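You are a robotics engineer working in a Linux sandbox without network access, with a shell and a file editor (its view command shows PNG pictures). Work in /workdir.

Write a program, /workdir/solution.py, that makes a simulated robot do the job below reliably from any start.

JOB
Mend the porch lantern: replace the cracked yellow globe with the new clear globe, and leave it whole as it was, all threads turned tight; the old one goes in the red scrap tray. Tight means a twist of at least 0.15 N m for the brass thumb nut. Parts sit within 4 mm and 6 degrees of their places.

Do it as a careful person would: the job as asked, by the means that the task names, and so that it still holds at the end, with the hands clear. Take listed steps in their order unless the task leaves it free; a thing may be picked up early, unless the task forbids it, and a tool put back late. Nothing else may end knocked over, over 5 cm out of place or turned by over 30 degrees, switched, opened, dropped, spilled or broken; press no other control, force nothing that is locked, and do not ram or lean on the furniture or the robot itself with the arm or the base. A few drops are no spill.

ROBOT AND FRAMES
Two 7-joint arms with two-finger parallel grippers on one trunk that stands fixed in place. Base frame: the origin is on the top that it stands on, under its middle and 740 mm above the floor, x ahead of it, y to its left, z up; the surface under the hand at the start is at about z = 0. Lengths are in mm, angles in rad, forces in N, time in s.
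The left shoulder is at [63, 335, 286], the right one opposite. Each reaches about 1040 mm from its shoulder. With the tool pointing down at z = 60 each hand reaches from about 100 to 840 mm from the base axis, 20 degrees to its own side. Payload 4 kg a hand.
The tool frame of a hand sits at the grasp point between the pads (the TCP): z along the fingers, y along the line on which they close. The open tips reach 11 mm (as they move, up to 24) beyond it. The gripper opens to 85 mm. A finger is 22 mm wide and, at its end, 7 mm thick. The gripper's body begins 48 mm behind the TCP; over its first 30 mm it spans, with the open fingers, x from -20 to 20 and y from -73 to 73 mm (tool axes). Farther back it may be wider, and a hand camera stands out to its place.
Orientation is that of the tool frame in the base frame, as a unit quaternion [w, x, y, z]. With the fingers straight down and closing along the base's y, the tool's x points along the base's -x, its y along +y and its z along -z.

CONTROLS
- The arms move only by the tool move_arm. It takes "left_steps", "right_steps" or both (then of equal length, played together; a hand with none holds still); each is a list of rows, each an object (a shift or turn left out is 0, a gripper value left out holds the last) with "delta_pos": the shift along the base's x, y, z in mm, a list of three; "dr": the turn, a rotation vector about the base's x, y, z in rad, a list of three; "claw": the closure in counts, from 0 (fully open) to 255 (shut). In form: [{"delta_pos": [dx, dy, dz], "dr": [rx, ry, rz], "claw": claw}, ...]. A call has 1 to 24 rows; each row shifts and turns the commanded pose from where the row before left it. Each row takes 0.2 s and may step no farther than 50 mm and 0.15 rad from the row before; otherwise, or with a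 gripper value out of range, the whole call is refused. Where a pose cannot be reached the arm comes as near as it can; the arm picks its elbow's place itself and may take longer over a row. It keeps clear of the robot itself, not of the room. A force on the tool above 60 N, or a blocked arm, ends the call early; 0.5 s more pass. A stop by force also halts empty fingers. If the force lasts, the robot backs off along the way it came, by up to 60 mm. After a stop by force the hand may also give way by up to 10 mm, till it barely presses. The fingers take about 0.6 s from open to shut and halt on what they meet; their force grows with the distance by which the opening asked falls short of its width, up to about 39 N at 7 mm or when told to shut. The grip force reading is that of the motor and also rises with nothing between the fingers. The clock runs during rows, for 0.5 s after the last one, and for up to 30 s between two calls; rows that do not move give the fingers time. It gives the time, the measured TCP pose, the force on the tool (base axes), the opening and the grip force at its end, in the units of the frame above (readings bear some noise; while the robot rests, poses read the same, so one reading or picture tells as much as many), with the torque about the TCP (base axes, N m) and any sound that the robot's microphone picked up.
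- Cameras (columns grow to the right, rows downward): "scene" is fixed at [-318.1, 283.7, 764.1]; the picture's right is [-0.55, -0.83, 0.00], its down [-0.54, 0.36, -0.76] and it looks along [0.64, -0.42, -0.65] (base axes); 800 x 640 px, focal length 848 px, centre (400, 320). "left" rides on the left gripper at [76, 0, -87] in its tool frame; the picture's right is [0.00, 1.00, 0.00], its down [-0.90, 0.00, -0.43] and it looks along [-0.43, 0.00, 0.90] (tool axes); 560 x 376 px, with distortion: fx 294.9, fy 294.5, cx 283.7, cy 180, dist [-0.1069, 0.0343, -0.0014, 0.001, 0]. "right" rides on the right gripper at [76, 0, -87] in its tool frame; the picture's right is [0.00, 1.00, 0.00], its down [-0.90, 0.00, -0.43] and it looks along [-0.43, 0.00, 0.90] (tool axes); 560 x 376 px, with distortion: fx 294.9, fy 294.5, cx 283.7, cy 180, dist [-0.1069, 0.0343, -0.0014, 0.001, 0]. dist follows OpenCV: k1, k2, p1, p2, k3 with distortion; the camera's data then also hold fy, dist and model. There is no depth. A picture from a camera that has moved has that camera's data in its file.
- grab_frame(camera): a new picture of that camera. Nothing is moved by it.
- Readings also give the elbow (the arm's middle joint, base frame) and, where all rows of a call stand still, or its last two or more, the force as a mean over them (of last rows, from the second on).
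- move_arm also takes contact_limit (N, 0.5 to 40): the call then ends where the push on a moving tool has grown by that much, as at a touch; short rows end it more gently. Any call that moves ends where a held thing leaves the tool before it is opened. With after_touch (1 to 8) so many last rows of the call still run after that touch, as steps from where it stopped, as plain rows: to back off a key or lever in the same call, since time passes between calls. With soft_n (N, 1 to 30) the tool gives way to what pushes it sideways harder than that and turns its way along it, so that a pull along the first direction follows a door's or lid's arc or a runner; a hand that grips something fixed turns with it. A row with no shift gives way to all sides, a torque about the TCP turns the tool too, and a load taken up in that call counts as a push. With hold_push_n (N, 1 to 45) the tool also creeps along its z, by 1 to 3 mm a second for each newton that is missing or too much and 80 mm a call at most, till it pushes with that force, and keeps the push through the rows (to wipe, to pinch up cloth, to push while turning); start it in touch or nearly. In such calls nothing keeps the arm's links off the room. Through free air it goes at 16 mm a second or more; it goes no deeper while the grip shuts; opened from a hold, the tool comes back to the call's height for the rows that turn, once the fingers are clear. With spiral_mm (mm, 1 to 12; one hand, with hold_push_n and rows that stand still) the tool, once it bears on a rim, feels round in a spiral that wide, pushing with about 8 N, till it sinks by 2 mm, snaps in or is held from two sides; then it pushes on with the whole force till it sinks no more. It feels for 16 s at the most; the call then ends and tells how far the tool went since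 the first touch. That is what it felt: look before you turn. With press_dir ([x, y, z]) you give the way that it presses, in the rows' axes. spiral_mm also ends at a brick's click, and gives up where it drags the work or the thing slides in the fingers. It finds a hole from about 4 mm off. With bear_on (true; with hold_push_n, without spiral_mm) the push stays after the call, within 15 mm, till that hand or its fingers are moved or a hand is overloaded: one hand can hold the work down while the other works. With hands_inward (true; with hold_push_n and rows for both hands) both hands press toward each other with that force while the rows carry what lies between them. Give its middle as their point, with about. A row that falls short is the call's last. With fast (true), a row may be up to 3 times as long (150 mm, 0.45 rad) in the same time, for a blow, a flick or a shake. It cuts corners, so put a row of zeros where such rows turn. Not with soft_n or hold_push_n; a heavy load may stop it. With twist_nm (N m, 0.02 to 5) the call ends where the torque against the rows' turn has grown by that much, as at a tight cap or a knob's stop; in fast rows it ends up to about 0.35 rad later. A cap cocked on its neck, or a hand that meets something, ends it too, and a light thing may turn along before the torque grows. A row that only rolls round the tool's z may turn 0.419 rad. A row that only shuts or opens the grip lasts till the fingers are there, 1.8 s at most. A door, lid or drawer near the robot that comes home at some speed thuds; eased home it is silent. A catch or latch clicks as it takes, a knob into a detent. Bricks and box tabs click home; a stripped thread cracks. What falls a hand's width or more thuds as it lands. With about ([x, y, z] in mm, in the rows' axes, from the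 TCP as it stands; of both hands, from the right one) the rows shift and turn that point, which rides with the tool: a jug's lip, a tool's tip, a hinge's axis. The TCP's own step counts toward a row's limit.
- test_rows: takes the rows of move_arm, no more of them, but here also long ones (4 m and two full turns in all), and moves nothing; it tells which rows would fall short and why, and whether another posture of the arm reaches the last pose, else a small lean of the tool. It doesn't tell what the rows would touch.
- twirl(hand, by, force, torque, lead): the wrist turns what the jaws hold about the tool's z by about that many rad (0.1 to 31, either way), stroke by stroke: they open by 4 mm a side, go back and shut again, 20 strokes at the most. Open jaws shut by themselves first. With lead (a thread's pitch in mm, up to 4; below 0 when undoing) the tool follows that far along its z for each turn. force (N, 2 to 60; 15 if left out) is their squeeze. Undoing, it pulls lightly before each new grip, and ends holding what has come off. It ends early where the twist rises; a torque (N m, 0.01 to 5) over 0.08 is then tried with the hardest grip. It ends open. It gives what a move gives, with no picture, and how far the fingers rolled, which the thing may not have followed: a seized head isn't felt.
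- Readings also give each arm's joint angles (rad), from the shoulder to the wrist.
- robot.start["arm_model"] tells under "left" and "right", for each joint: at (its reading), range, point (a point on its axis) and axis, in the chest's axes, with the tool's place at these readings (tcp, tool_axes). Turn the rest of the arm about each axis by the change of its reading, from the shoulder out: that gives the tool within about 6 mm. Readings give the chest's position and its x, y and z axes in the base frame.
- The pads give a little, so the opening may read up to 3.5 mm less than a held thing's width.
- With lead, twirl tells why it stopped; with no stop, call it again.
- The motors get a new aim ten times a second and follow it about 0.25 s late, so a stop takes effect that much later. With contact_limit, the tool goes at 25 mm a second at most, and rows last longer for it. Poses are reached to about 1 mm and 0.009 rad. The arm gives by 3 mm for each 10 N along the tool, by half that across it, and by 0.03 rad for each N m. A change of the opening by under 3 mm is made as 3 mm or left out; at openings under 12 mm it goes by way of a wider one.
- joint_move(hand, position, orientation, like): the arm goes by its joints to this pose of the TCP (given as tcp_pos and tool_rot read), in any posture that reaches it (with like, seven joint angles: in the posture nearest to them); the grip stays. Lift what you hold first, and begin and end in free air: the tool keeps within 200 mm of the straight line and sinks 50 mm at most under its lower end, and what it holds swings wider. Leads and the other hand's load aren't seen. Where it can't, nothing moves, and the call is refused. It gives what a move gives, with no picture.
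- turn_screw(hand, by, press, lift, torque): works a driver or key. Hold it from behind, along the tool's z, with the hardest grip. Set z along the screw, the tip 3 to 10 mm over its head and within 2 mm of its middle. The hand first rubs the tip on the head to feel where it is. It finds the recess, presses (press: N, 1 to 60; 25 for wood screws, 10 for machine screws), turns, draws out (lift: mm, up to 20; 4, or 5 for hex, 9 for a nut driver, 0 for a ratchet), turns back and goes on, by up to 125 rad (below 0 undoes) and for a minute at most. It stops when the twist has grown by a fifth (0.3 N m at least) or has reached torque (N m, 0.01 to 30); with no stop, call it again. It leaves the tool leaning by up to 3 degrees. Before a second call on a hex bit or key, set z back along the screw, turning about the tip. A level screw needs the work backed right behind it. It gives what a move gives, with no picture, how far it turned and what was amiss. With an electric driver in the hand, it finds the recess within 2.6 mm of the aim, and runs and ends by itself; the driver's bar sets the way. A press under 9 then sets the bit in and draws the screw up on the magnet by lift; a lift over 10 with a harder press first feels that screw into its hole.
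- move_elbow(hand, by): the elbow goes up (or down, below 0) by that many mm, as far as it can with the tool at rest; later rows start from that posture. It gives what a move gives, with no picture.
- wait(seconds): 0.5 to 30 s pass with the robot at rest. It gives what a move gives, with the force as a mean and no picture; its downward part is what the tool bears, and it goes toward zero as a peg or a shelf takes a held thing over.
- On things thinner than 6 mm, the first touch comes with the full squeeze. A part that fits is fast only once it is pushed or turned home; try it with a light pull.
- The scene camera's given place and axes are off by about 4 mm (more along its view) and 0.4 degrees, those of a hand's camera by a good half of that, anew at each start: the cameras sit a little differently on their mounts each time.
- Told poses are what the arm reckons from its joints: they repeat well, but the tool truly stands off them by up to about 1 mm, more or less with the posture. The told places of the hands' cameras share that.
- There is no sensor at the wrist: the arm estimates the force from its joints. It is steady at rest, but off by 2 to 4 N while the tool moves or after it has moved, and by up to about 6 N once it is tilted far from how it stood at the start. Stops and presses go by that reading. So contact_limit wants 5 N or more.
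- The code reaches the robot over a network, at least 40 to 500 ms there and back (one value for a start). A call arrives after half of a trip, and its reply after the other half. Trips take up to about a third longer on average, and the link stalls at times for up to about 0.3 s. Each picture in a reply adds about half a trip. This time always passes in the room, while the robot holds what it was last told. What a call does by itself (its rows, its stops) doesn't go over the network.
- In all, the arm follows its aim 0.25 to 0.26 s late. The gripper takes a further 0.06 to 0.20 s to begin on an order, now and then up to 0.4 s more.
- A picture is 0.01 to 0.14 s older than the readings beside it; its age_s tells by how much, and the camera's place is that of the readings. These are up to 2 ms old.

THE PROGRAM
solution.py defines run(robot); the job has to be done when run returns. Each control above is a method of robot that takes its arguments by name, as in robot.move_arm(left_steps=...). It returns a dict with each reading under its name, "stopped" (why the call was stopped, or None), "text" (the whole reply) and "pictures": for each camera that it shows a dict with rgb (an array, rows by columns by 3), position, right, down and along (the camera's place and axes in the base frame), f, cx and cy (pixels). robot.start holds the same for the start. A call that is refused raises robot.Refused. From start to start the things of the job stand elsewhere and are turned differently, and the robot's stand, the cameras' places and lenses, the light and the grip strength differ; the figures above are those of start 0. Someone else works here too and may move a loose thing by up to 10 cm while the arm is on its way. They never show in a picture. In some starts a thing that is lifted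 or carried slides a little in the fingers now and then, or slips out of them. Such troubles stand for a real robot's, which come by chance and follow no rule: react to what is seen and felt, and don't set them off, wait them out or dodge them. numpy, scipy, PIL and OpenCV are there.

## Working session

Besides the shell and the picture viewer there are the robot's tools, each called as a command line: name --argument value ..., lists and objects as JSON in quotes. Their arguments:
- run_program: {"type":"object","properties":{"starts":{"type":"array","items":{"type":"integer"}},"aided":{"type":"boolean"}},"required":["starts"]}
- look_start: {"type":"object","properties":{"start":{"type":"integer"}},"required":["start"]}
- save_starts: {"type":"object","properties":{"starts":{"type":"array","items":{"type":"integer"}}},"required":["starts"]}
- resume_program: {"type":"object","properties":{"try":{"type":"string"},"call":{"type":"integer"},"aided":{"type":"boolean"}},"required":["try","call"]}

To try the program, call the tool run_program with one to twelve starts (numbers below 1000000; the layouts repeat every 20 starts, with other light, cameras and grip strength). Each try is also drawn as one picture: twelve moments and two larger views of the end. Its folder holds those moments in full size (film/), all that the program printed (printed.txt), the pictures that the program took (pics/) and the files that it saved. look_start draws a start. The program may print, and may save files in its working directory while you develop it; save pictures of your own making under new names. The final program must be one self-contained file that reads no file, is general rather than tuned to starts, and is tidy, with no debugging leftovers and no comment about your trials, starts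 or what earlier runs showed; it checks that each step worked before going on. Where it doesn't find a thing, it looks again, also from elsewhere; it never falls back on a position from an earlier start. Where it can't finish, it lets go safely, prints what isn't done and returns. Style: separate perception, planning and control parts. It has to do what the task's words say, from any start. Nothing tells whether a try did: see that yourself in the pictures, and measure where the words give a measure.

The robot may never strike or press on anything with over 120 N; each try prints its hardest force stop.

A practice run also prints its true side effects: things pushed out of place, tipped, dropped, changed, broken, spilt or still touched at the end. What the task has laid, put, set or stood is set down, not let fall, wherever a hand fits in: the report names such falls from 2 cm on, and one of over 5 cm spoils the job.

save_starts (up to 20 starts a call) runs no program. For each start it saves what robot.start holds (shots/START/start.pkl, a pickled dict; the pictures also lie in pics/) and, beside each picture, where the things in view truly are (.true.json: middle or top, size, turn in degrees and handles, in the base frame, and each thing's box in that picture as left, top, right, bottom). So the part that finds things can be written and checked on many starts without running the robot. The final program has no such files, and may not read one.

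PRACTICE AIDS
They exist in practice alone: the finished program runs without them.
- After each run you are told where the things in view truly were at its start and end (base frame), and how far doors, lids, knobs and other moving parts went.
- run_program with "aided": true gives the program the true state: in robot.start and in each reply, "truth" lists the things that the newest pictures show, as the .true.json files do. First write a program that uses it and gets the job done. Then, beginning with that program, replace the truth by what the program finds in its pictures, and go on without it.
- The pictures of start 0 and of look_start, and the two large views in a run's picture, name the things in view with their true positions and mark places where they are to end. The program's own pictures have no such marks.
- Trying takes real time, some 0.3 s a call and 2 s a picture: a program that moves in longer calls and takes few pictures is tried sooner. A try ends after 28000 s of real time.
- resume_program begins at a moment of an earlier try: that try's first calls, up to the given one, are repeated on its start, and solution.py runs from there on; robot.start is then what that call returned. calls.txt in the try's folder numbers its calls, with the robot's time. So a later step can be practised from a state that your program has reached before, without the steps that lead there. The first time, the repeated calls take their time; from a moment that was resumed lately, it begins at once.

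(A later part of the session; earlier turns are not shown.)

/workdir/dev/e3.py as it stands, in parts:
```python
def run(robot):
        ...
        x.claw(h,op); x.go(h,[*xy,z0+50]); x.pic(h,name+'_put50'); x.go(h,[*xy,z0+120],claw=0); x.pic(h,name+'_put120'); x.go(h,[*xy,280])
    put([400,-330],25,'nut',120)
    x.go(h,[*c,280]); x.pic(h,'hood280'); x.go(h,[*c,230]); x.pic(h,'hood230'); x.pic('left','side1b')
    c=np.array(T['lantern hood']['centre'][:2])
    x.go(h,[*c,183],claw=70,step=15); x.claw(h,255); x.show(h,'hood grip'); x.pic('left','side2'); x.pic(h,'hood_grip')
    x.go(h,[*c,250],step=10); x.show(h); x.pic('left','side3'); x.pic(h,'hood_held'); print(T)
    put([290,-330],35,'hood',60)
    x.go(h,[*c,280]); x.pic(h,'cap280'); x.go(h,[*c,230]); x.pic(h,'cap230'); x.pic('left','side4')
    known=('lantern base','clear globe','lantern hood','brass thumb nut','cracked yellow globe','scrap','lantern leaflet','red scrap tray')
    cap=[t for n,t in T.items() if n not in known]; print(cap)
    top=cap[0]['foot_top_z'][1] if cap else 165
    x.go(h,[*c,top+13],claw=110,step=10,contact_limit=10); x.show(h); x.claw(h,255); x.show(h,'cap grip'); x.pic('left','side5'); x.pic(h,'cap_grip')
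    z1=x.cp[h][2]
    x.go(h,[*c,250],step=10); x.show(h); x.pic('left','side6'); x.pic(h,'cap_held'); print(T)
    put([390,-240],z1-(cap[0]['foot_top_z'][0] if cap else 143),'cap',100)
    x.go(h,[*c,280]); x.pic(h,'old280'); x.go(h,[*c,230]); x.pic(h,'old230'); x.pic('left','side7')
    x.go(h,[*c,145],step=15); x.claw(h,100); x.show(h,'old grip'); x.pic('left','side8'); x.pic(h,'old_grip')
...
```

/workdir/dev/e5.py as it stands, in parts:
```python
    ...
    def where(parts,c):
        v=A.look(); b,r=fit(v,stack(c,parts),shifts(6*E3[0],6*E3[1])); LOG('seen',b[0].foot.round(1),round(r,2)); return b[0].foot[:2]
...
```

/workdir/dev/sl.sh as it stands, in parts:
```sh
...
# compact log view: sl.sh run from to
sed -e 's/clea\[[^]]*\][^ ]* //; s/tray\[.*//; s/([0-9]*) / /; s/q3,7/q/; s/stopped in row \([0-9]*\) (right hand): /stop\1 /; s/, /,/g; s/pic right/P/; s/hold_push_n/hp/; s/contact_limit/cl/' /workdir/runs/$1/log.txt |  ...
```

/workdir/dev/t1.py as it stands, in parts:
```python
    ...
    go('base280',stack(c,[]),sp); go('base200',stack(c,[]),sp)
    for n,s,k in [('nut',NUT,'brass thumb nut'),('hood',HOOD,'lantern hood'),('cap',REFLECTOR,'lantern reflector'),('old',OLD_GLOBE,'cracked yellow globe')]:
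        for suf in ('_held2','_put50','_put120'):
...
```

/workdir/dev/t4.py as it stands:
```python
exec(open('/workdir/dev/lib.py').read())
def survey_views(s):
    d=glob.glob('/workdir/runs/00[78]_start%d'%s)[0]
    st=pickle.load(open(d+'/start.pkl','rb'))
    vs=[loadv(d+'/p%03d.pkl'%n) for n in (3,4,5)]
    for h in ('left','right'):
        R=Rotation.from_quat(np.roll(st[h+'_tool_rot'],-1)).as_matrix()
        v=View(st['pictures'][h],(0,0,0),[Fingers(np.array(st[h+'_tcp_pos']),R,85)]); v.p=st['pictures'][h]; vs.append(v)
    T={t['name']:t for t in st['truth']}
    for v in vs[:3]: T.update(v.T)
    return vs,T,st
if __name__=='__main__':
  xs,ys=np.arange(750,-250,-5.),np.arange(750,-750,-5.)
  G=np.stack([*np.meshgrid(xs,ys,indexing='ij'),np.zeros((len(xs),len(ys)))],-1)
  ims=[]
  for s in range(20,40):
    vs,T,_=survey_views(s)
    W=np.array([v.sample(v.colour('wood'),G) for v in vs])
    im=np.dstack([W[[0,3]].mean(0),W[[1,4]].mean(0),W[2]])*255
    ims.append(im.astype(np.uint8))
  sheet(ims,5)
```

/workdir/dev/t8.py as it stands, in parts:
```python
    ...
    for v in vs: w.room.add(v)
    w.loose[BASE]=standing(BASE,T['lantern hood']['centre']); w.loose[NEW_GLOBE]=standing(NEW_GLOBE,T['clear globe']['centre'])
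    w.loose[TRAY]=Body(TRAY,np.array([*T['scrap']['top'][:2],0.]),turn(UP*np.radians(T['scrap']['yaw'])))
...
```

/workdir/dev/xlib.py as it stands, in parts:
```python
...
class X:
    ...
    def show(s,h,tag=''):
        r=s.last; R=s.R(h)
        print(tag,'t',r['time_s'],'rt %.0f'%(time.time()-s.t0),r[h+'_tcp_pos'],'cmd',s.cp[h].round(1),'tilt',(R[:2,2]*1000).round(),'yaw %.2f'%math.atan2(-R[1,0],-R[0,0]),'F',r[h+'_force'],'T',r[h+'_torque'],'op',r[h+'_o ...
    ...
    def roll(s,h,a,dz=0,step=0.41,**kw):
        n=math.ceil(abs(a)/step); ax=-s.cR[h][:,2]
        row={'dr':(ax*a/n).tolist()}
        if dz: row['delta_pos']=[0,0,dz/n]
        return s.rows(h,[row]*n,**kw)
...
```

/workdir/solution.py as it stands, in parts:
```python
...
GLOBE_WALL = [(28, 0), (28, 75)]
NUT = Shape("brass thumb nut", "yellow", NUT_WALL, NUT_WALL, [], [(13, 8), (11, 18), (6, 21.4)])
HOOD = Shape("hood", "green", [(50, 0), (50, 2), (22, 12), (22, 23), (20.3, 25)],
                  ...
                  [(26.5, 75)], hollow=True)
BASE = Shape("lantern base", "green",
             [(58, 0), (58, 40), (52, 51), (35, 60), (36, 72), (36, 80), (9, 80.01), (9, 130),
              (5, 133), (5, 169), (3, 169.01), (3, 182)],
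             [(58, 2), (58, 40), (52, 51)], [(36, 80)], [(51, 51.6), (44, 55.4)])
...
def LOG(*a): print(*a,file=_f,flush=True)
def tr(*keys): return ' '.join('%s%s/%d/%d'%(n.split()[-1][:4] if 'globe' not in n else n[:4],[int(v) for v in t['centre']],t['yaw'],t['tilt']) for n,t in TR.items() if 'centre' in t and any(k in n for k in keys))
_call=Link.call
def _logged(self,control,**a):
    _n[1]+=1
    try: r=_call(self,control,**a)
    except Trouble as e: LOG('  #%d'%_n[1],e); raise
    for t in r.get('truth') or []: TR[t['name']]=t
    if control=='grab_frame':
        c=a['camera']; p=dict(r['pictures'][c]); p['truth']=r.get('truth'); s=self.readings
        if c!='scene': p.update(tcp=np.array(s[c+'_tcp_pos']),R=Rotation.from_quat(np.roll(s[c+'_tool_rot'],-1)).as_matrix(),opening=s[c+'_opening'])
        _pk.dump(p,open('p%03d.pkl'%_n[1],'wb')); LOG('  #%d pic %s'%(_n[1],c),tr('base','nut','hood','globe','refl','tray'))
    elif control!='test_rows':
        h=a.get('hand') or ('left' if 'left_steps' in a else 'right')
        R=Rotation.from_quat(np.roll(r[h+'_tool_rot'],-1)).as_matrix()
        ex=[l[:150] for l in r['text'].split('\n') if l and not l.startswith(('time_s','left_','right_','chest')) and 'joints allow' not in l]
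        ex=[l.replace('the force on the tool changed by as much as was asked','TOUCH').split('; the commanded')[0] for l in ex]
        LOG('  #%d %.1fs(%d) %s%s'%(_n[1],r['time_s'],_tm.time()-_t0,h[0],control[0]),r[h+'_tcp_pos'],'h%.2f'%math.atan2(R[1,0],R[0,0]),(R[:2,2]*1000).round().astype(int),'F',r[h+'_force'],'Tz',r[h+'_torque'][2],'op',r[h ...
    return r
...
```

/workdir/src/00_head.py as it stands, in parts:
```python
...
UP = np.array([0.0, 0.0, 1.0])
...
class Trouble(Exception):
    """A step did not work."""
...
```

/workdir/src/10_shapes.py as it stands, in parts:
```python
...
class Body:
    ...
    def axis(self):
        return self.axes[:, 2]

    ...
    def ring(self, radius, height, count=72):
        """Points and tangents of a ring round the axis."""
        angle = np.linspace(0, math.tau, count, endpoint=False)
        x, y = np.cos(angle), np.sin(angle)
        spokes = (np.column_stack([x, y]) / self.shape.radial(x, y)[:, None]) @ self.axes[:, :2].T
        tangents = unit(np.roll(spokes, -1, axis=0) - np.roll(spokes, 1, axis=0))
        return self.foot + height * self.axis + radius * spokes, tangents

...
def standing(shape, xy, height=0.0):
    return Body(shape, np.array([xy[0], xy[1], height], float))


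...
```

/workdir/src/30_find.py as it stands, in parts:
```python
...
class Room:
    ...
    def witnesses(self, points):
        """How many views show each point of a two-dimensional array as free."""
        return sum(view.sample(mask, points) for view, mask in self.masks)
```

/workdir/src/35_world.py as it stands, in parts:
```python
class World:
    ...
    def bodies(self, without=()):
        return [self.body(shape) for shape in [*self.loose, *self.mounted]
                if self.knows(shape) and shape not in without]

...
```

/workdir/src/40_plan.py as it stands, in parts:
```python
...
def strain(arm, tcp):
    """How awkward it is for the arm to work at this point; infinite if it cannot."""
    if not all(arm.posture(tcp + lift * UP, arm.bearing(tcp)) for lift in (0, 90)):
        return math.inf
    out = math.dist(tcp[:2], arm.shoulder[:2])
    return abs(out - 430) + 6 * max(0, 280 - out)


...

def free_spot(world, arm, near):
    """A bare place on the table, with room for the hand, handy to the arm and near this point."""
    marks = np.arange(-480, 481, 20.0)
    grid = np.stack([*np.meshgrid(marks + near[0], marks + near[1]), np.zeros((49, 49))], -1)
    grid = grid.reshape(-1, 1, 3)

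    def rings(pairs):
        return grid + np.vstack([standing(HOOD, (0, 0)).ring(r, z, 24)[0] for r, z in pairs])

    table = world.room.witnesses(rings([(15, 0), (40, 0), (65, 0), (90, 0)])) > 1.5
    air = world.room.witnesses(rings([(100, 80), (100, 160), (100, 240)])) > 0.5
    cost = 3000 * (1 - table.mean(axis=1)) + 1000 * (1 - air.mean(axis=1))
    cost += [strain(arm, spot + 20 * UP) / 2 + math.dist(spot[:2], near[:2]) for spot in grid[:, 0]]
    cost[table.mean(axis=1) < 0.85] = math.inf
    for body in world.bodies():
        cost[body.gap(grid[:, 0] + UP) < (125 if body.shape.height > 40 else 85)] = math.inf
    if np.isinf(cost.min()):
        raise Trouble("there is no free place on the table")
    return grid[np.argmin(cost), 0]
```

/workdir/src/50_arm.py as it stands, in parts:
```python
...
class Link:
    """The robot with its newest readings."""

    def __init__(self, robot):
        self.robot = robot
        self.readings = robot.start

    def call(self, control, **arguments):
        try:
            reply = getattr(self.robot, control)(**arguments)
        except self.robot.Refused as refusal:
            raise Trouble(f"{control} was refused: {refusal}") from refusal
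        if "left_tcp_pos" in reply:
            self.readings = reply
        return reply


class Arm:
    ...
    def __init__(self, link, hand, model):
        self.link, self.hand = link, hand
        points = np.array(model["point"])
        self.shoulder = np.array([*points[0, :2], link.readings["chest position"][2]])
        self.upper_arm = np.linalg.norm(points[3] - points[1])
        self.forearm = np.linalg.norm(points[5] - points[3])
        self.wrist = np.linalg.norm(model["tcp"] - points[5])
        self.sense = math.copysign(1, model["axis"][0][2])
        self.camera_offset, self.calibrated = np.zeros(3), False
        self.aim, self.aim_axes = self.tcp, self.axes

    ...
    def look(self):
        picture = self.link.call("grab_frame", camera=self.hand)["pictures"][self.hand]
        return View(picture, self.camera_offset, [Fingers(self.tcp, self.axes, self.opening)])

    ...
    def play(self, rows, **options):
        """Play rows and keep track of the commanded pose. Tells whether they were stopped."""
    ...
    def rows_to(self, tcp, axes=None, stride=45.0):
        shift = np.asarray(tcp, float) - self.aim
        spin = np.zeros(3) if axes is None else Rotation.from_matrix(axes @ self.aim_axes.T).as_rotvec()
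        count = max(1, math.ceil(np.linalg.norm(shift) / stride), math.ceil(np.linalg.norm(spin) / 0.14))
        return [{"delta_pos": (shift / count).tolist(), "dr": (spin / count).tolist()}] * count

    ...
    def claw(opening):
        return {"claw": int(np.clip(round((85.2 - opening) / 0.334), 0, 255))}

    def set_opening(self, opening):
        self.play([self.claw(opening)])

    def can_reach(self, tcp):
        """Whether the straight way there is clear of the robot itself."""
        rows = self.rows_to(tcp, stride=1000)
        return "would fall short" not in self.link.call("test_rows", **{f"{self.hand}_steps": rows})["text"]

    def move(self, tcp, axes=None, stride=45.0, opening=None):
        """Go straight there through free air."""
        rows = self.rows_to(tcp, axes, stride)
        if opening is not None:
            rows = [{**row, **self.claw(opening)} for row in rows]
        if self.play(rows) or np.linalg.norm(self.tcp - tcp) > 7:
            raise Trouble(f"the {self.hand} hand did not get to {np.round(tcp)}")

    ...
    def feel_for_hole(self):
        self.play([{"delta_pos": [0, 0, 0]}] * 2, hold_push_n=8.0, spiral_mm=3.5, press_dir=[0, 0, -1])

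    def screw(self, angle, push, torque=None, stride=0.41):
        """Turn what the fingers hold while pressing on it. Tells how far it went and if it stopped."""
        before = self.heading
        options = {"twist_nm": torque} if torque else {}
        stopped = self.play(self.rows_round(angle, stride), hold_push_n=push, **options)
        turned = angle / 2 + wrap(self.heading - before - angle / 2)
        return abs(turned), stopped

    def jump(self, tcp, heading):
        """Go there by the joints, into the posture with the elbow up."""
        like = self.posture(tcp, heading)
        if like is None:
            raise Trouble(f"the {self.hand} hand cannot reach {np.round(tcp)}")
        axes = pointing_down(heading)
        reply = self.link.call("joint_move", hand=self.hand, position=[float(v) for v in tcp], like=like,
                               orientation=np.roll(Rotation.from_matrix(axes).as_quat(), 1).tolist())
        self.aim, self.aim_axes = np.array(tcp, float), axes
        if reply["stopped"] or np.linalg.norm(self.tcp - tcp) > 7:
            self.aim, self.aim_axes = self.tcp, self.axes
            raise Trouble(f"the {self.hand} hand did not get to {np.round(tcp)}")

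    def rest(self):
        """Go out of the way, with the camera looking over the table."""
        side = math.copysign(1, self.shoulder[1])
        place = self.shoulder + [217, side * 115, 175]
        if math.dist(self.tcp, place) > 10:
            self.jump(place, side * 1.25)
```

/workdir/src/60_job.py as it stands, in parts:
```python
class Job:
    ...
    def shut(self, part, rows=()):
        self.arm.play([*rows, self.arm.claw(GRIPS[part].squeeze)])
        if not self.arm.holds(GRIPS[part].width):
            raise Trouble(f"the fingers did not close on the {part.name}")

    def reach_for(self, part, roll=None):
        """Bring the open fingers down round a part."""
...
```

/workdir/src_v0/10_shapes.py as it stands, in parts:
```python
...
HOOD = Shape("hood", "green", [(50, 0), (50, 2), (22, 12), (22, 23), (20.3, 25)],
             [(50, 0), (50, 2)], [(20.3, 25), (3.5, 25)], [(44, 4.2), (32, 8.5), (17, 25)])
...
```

View /workdir/viz/a.png

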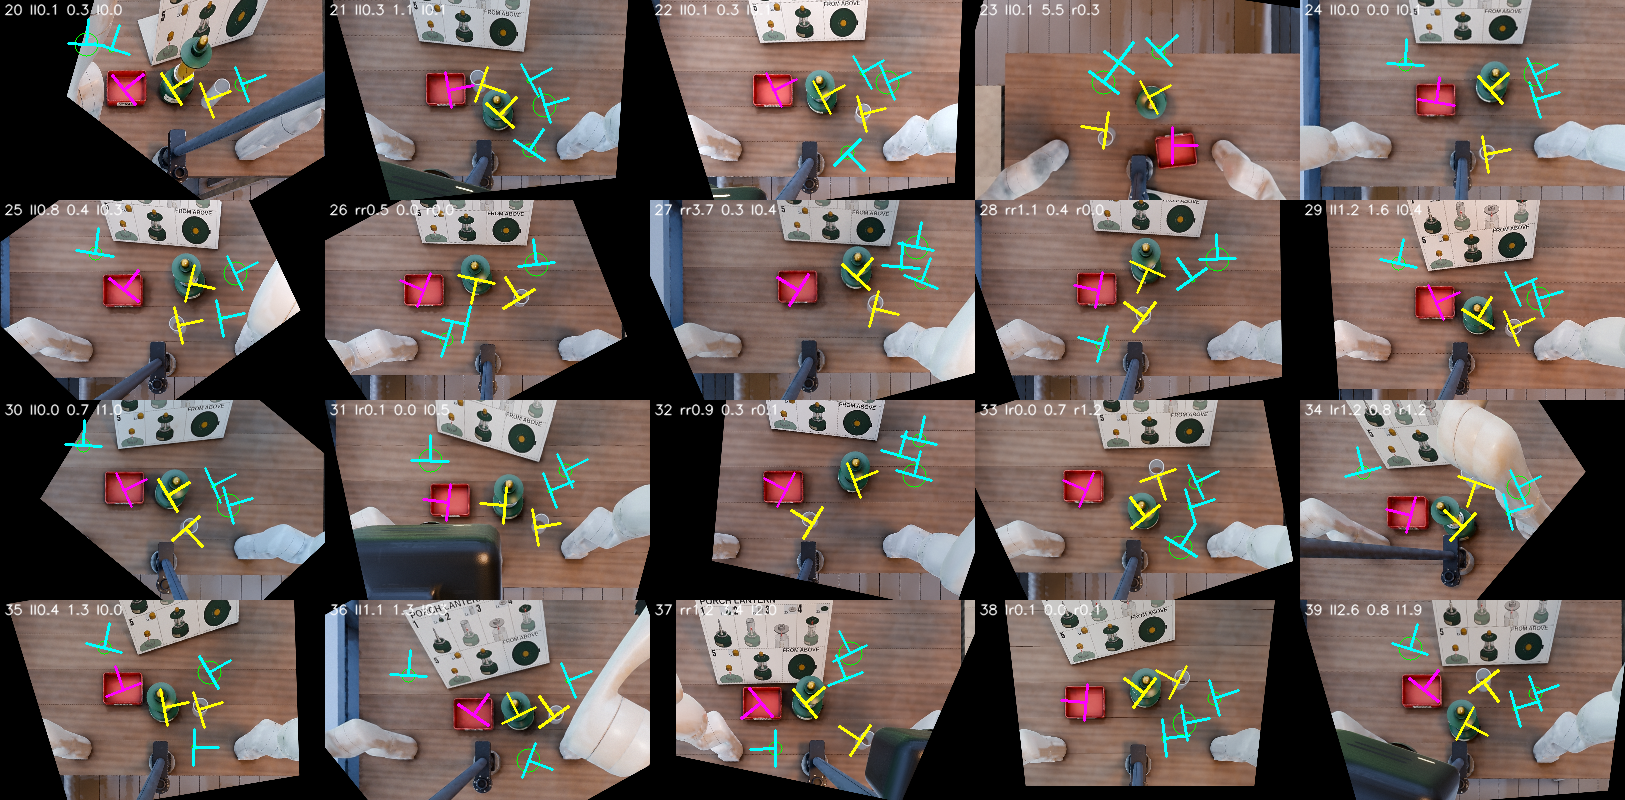

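```bash
cd /workdir; python3 - <<'E'
s=open('/workdir/src/40_plan.py').read()
s=s.replace("abs(out - 430)","abs(out - 400)")
a=s.index('def free_spot')
s=s[:a]+'''def free_spot(world, arm, near):
    """A bare place on the table, with room for the hand, handy to the arm and near this point."""
    marks = np.arange(-480, 481, 20.0)
    spots = np.array([(near[0] + x, near[1] + y, 0.0) for x in marks for y in marks])

    def free_share(rings, witnesses):
        points = np.vstack([standing(HOOD, (0, 0)).ring(r, z, 24)[0] for r, z in rings])
        return (world.room.witnesses(spots[:, None] + points) > witnesses - 0.5).mean(axis=1)

    bare = free_share([(15, 0), (40, 0), (65, 0), (90, 0)], 2)
    open_above = free_share([(100, 80), (100, 160), (100, 240)], 1)
    cost = np.where(bare > 0.85, 3000 * (1 - bare) + 1000 * (1 - open_above), math.inf)
    cost += [strain(arm, spot + 20 * UP) / 2 + math.dist(spot[:2], near[:2]) for spot in spots]
    for body in world.bodies():
        cost[body.gap(spots + UP) < (125 if body.shape.height > 40 else 85)] = math.inf
    # The robot's post and the feet of its arms.
    fixtures = arm.shoulder[:2] * [[0, 0], [1, 1], [1, -1]]
    cost[np.linalg.norm(spots[:, None, :2] - fixtures, axis=-1).min(axis=1) < 180] = math.inf
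    # The floor may look like the table, so keep to the part that is known to carry things.
    carried = np.vstack([fixtures, *(body.foot[:2] for body in world.bodies())])
    beyond = spots[:, :2] - np.clip(spots[:, :2], carried.min(axis=0), carried.max(axis=0))
    cost += np.abs(beyond) @ [5.0, 1.5]
    if np.isinf(cost.min()):
        raise Trouble("there is no free place on the table")
    return spots[np.argmin(cost)]


'''
open('/workdir/src/40_plan.py','w').write(s)
E
time python3 dev/t8.py
```

```text
real	0m14.738s
user	0m24.987s
sys	0m0.643s
```

View /workdir/viz/a.png

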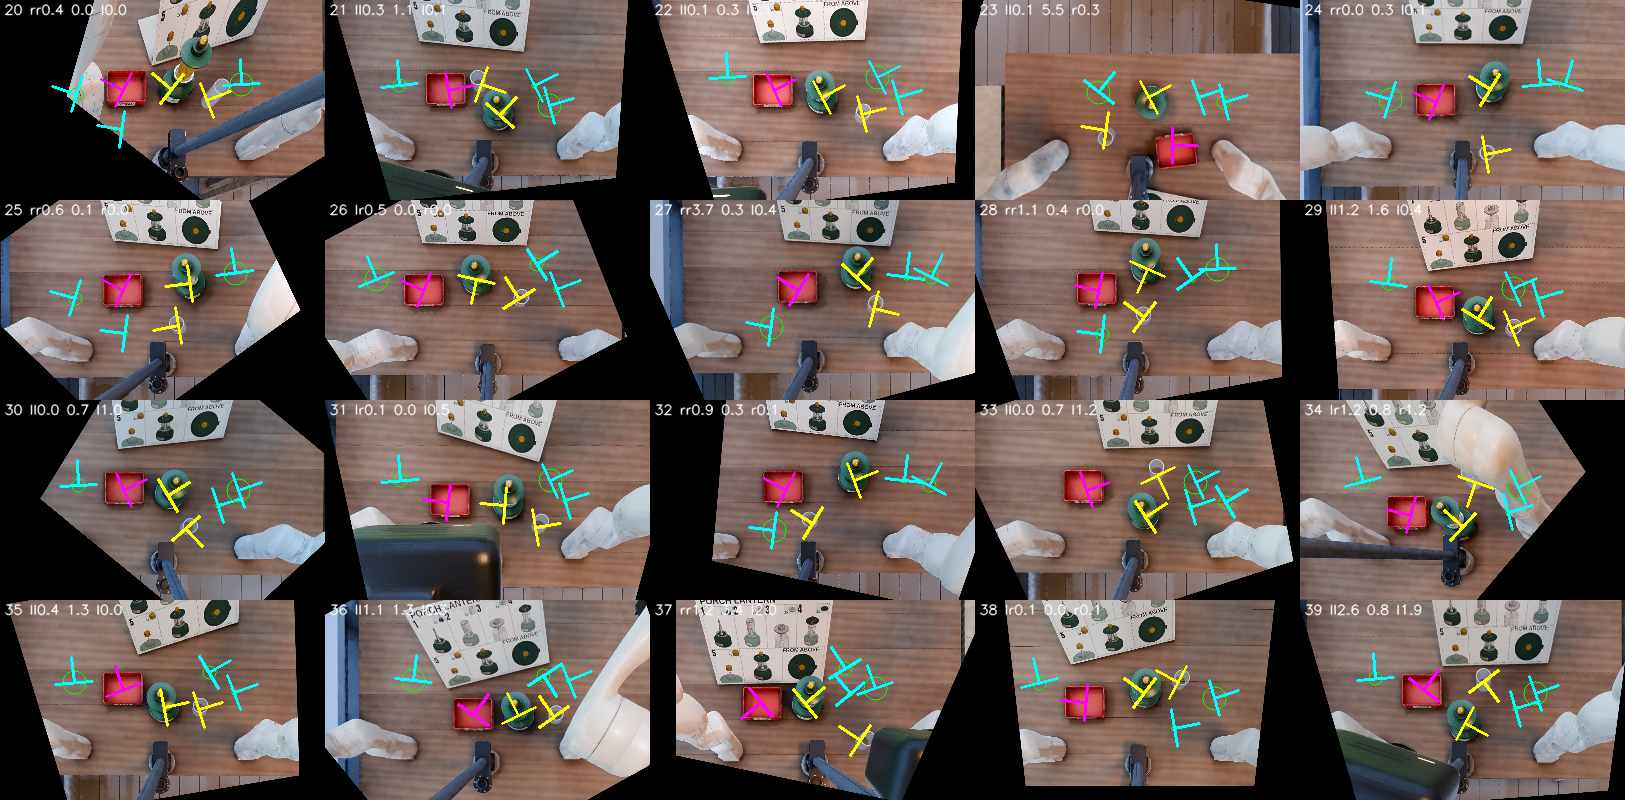

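```bash
cd /workdir; python3 - <<'E'
s=open('/workdir/src/40_plan.py').read()
s=s.replace('''    bare = free_share([(15, 0), (40, 0), (65, 0), (90, 0)], 2)
    open_above = free_share([(100, 80), (100, 160), (100, 240)], 1)
    cost = np.where(bare > 0.85, 3000 * (1 - bare) + 1000 * (1 - open_above), math.inf)
    cost += [strain(arm, spot + 20 * UP) / 2 + math.dist(spot[:2], near[:2]) for spot in spots]
''','''    disc, chimney = [(r, 0) for r in (15, 40, 65, 90)], [(100, z) for z in (80, 160, 240)]
    cost = np.where(free_share(disc, 1) > 0.97, 0.0, math.inf)
    cost += 400 * (1 - free_share(disc, 2)) + 1000 * (1 - free_share(chimney, 1))
    cost += [strain(arm, spot + 20 * UP) + math.dist(spot[:2], near[:2]) for spot in spots]
    cost[np.linalg.norm(spots - arm.rest_place * [1, -1, 0], axis=1) < 260] = math.inf
''')
open('/workdir/src/40_plan.py','w').write(s)
s=open('/workdir/src/50_arm.py').read()
a=s.index('    def rest(self)')
s=s[:a]+'''    def rest(self):
        """Go out of the way, with the camera looking over the table."""
        if math.dist(self.tcp, self.rest_place) > 10:
            self.jump(self.rest_place, math.copysign(1.25, self.shoulder[1]))


'''
s=s.replace('''        self.camera_offset, self.calibrated''','''        self.rest_place = self.shoulder + [220, math.copysign(140, self.shoulder[1]), 190]
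        self.camera_offset, self.calibrated''')
open('/workdir/src/50_arm.py','w').write(s)
E
cat > dev/log.py <<'E'
import pickle as _pk, time as _tm, traceback as _tb
_t0=_tm.time(); TR={}; _n=[0,0]; _f=open('log.txt','w')
def LOG(*a): print(*a,file=_f,flush=True)
_SH={'lantern base':'base','brass thumb nut':'nut','lantern hood':'hood','clear globe':'new','cracked yellow globe':'old','red scrap tray':'tray'}
_last={}
def tr():
    out=[]
    for n,t in TR.items():
        if 'centre' in t and 'leaflet' not in n:
            s='%s%s/%d/%d'%(_SH.get(n,n),str([int(v) for v in t['centre']]).replace(' ',''),t['yaw'],t['tilt'])
            if _last.get(n)!=s: out.append(s); _last[n]=s
    return ' '.join(out)
def _v(x,n=1): return str(np.round(np.asarray(x,float),n).tolist()).replace(' ','')
_call=Link.call
def _logged(self,control,**a):
    _n[1]+=1
    try: r=_call(self,control,**a)
    except Trouble as e: LOG('#%d'%_n[1],e); raise
    for t in r.get('truth') or []: TR[t['name']]=t
    if control=='grab_frame':
        c=a['camera']; p=dict(r['pictures'][c]); p['truth']=r.get('truth'); s=self.readings
        if c!='scene':
            p.update(tcp=np.array(s[c+'_tcp_pos']),R=Rotation.from_quat(np.roll(s[c+'_tool_rot'],-1)).as_matrix(),opening=s[c+'_opening'])
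            p['offset']=[x.camera_offset for x in _J[0].arms if x.hand==c][0]
        _pk.dump(p,open('p%03d.pkl'%_n[1],'wb')); LOG('#%d P%s'%(_n[1],c[0]),tr())
    elif control=='test_rows':
        if 'would fall short' in r['text']: LOG('#%d test'%_n[1],r['text'][:200])
    else:
        h=a.get('hand') or ('left' if 'left_steps' in a else 'right')
        R=Rotation.from_quat(np.roll(r[h+'_tool_rot'],-1)).as_matrix()
        ex=[l[:230] for l in r['text'].split('\n') if l and not l.startswith(('time_s','left_','right_','chest')) and 'joints allow' not in l]
        ex=[l.replace('the force on the tool changed by as much as was asked','TOUCH').replace('the torque grew by the amount asked','TWIST').split('; the commanded')[0].replace('stopped in row ','r').replace(' (left hand):','').replace(' (right hand):','') for l in ex]
        o=' '.join('%s=%s'%(k[:2],v) for k,v in a.items() if k not in('left_steps','right_steps','hand','position','orientation','like','press_dir'))
        t=math.degrees(math.hypot(*R[:2,2]))
        LOG('#%d %.0fs %s%s'%(_n[1],r['time_s'],h[0],control[0]),_v(r[h+'_tcp_pos']),'h%.2f'%math.atan2(R[1,0],R[0,0])+(' t%.0f'%t if t>1 else ''),'F'+_v(r[h+'_force'],0).replace('.0',''),'T%.2f'%r[h+'_torque'][2],'o%.1f/%d'%(r[h+'_opening'],round(r[h+'_finger_force'])),'q%.1f,%.1f'%(r[h+'_joint angles'][2],r[h+'_joint angles'][6]),o,'; '.join(ex))
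    return r
Link.call=_logged
_J=[]
def _wrap(cls,name,show):
    f=getattr(cls,name)
    def g(self,*a,**k):
        r=f(self,*a,**k); show(self,r,*a); return r
    setattr(cls,name,g)
_wrap(Job,'__init__',lambda s,r,*a:_J.append(s))
_wrap(Job,'calibrate',lambda s,r:LOG('  CAL',_v(s.world.body(BASE).foot),_v(s.arm.camera_offset)))
_wrap(Job,'bring',lambda s,r,p,g:LOG('== DONE',p.name,g and g.name,'real %d'%(_tm.time()-_t0)))
_wrap(Hold,'__init__',lambda s,r,*a:LOG('  HOLD',_v(s.part.foot),'bias',_v(s.bias)))
_wrap(Hold,'follow',lambda s,r,*a:LOG('  FOLLOW',r,_v(s.part.foot),'tilt %.0f'%math.degrees(math.asin(s.part.axis[0])),_fits[-2:]))
_fits=[]
_fit=fit
def fit(*a,**k):
    r=_fit(*a,**k); _fits.append(round(r[1],2)); return r
_sight=sight; _depth=[0]
def sight(view,bodies,reach,others=()):
    r=_sight(view,bodies,reach,others)
    if not _depth[0]: LOG('  see',bodies[0].shape.name,_v(r[0][0].foot),'%.2f (%.2f)'%(r[1],_fits[-1]))
    return r
_search=search
def search(views,bodies,reach,others=()):
    _depth[0]+=1; r=_search(views,bodies,reach,others); _depth[0]-=1
    LOG('  search',bodies[0].shape.name,[(_v(b[0].foot[:2],0),round(s,2)) for b,s in r[:3]]); return r
_print=print
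def print(*a,**k):
    _print(*a,**k)
    if 'file' not in k: LOG('!!',*a)
E
cat > dev/x1.py <<'E'
_run=run
def run(robot):
    _run(robot)
    j=_J[0]
    if not getattr(j,'tight',False) or int(j.world.body(BASE).foot[0]/20)%2: return
    LOG('EXTRA'); A=j.arm
    j.reach_for(NUT,1.0)
    for tw in (0.2,0.3,0.45,0.6,0.8,1.1):
        j.shut(NUT); j.link.call('wait',seconds=1); LOG('SCREW',tw,A.screw(-0.4,25,tw,0.04)); j.link.call('wait',seconds=1); A.look()
        A.play([A.claw(36)]+A.rows_to(j.world.body(NUT).foot+27.5*UP)); A.move(j.world.body(NUT).foot+27.5*UP)
    j.rest()
E
python3 dev/t8.py; cat src/*.py dev/log.py dev/x1.py > solution.py; python3 -c "import ast;ast.parse(open('solution.py').read())"; python3 -m pyflakes solution.py 2>&1 | head
```

```text
python3.13: No module named pyflakes
```

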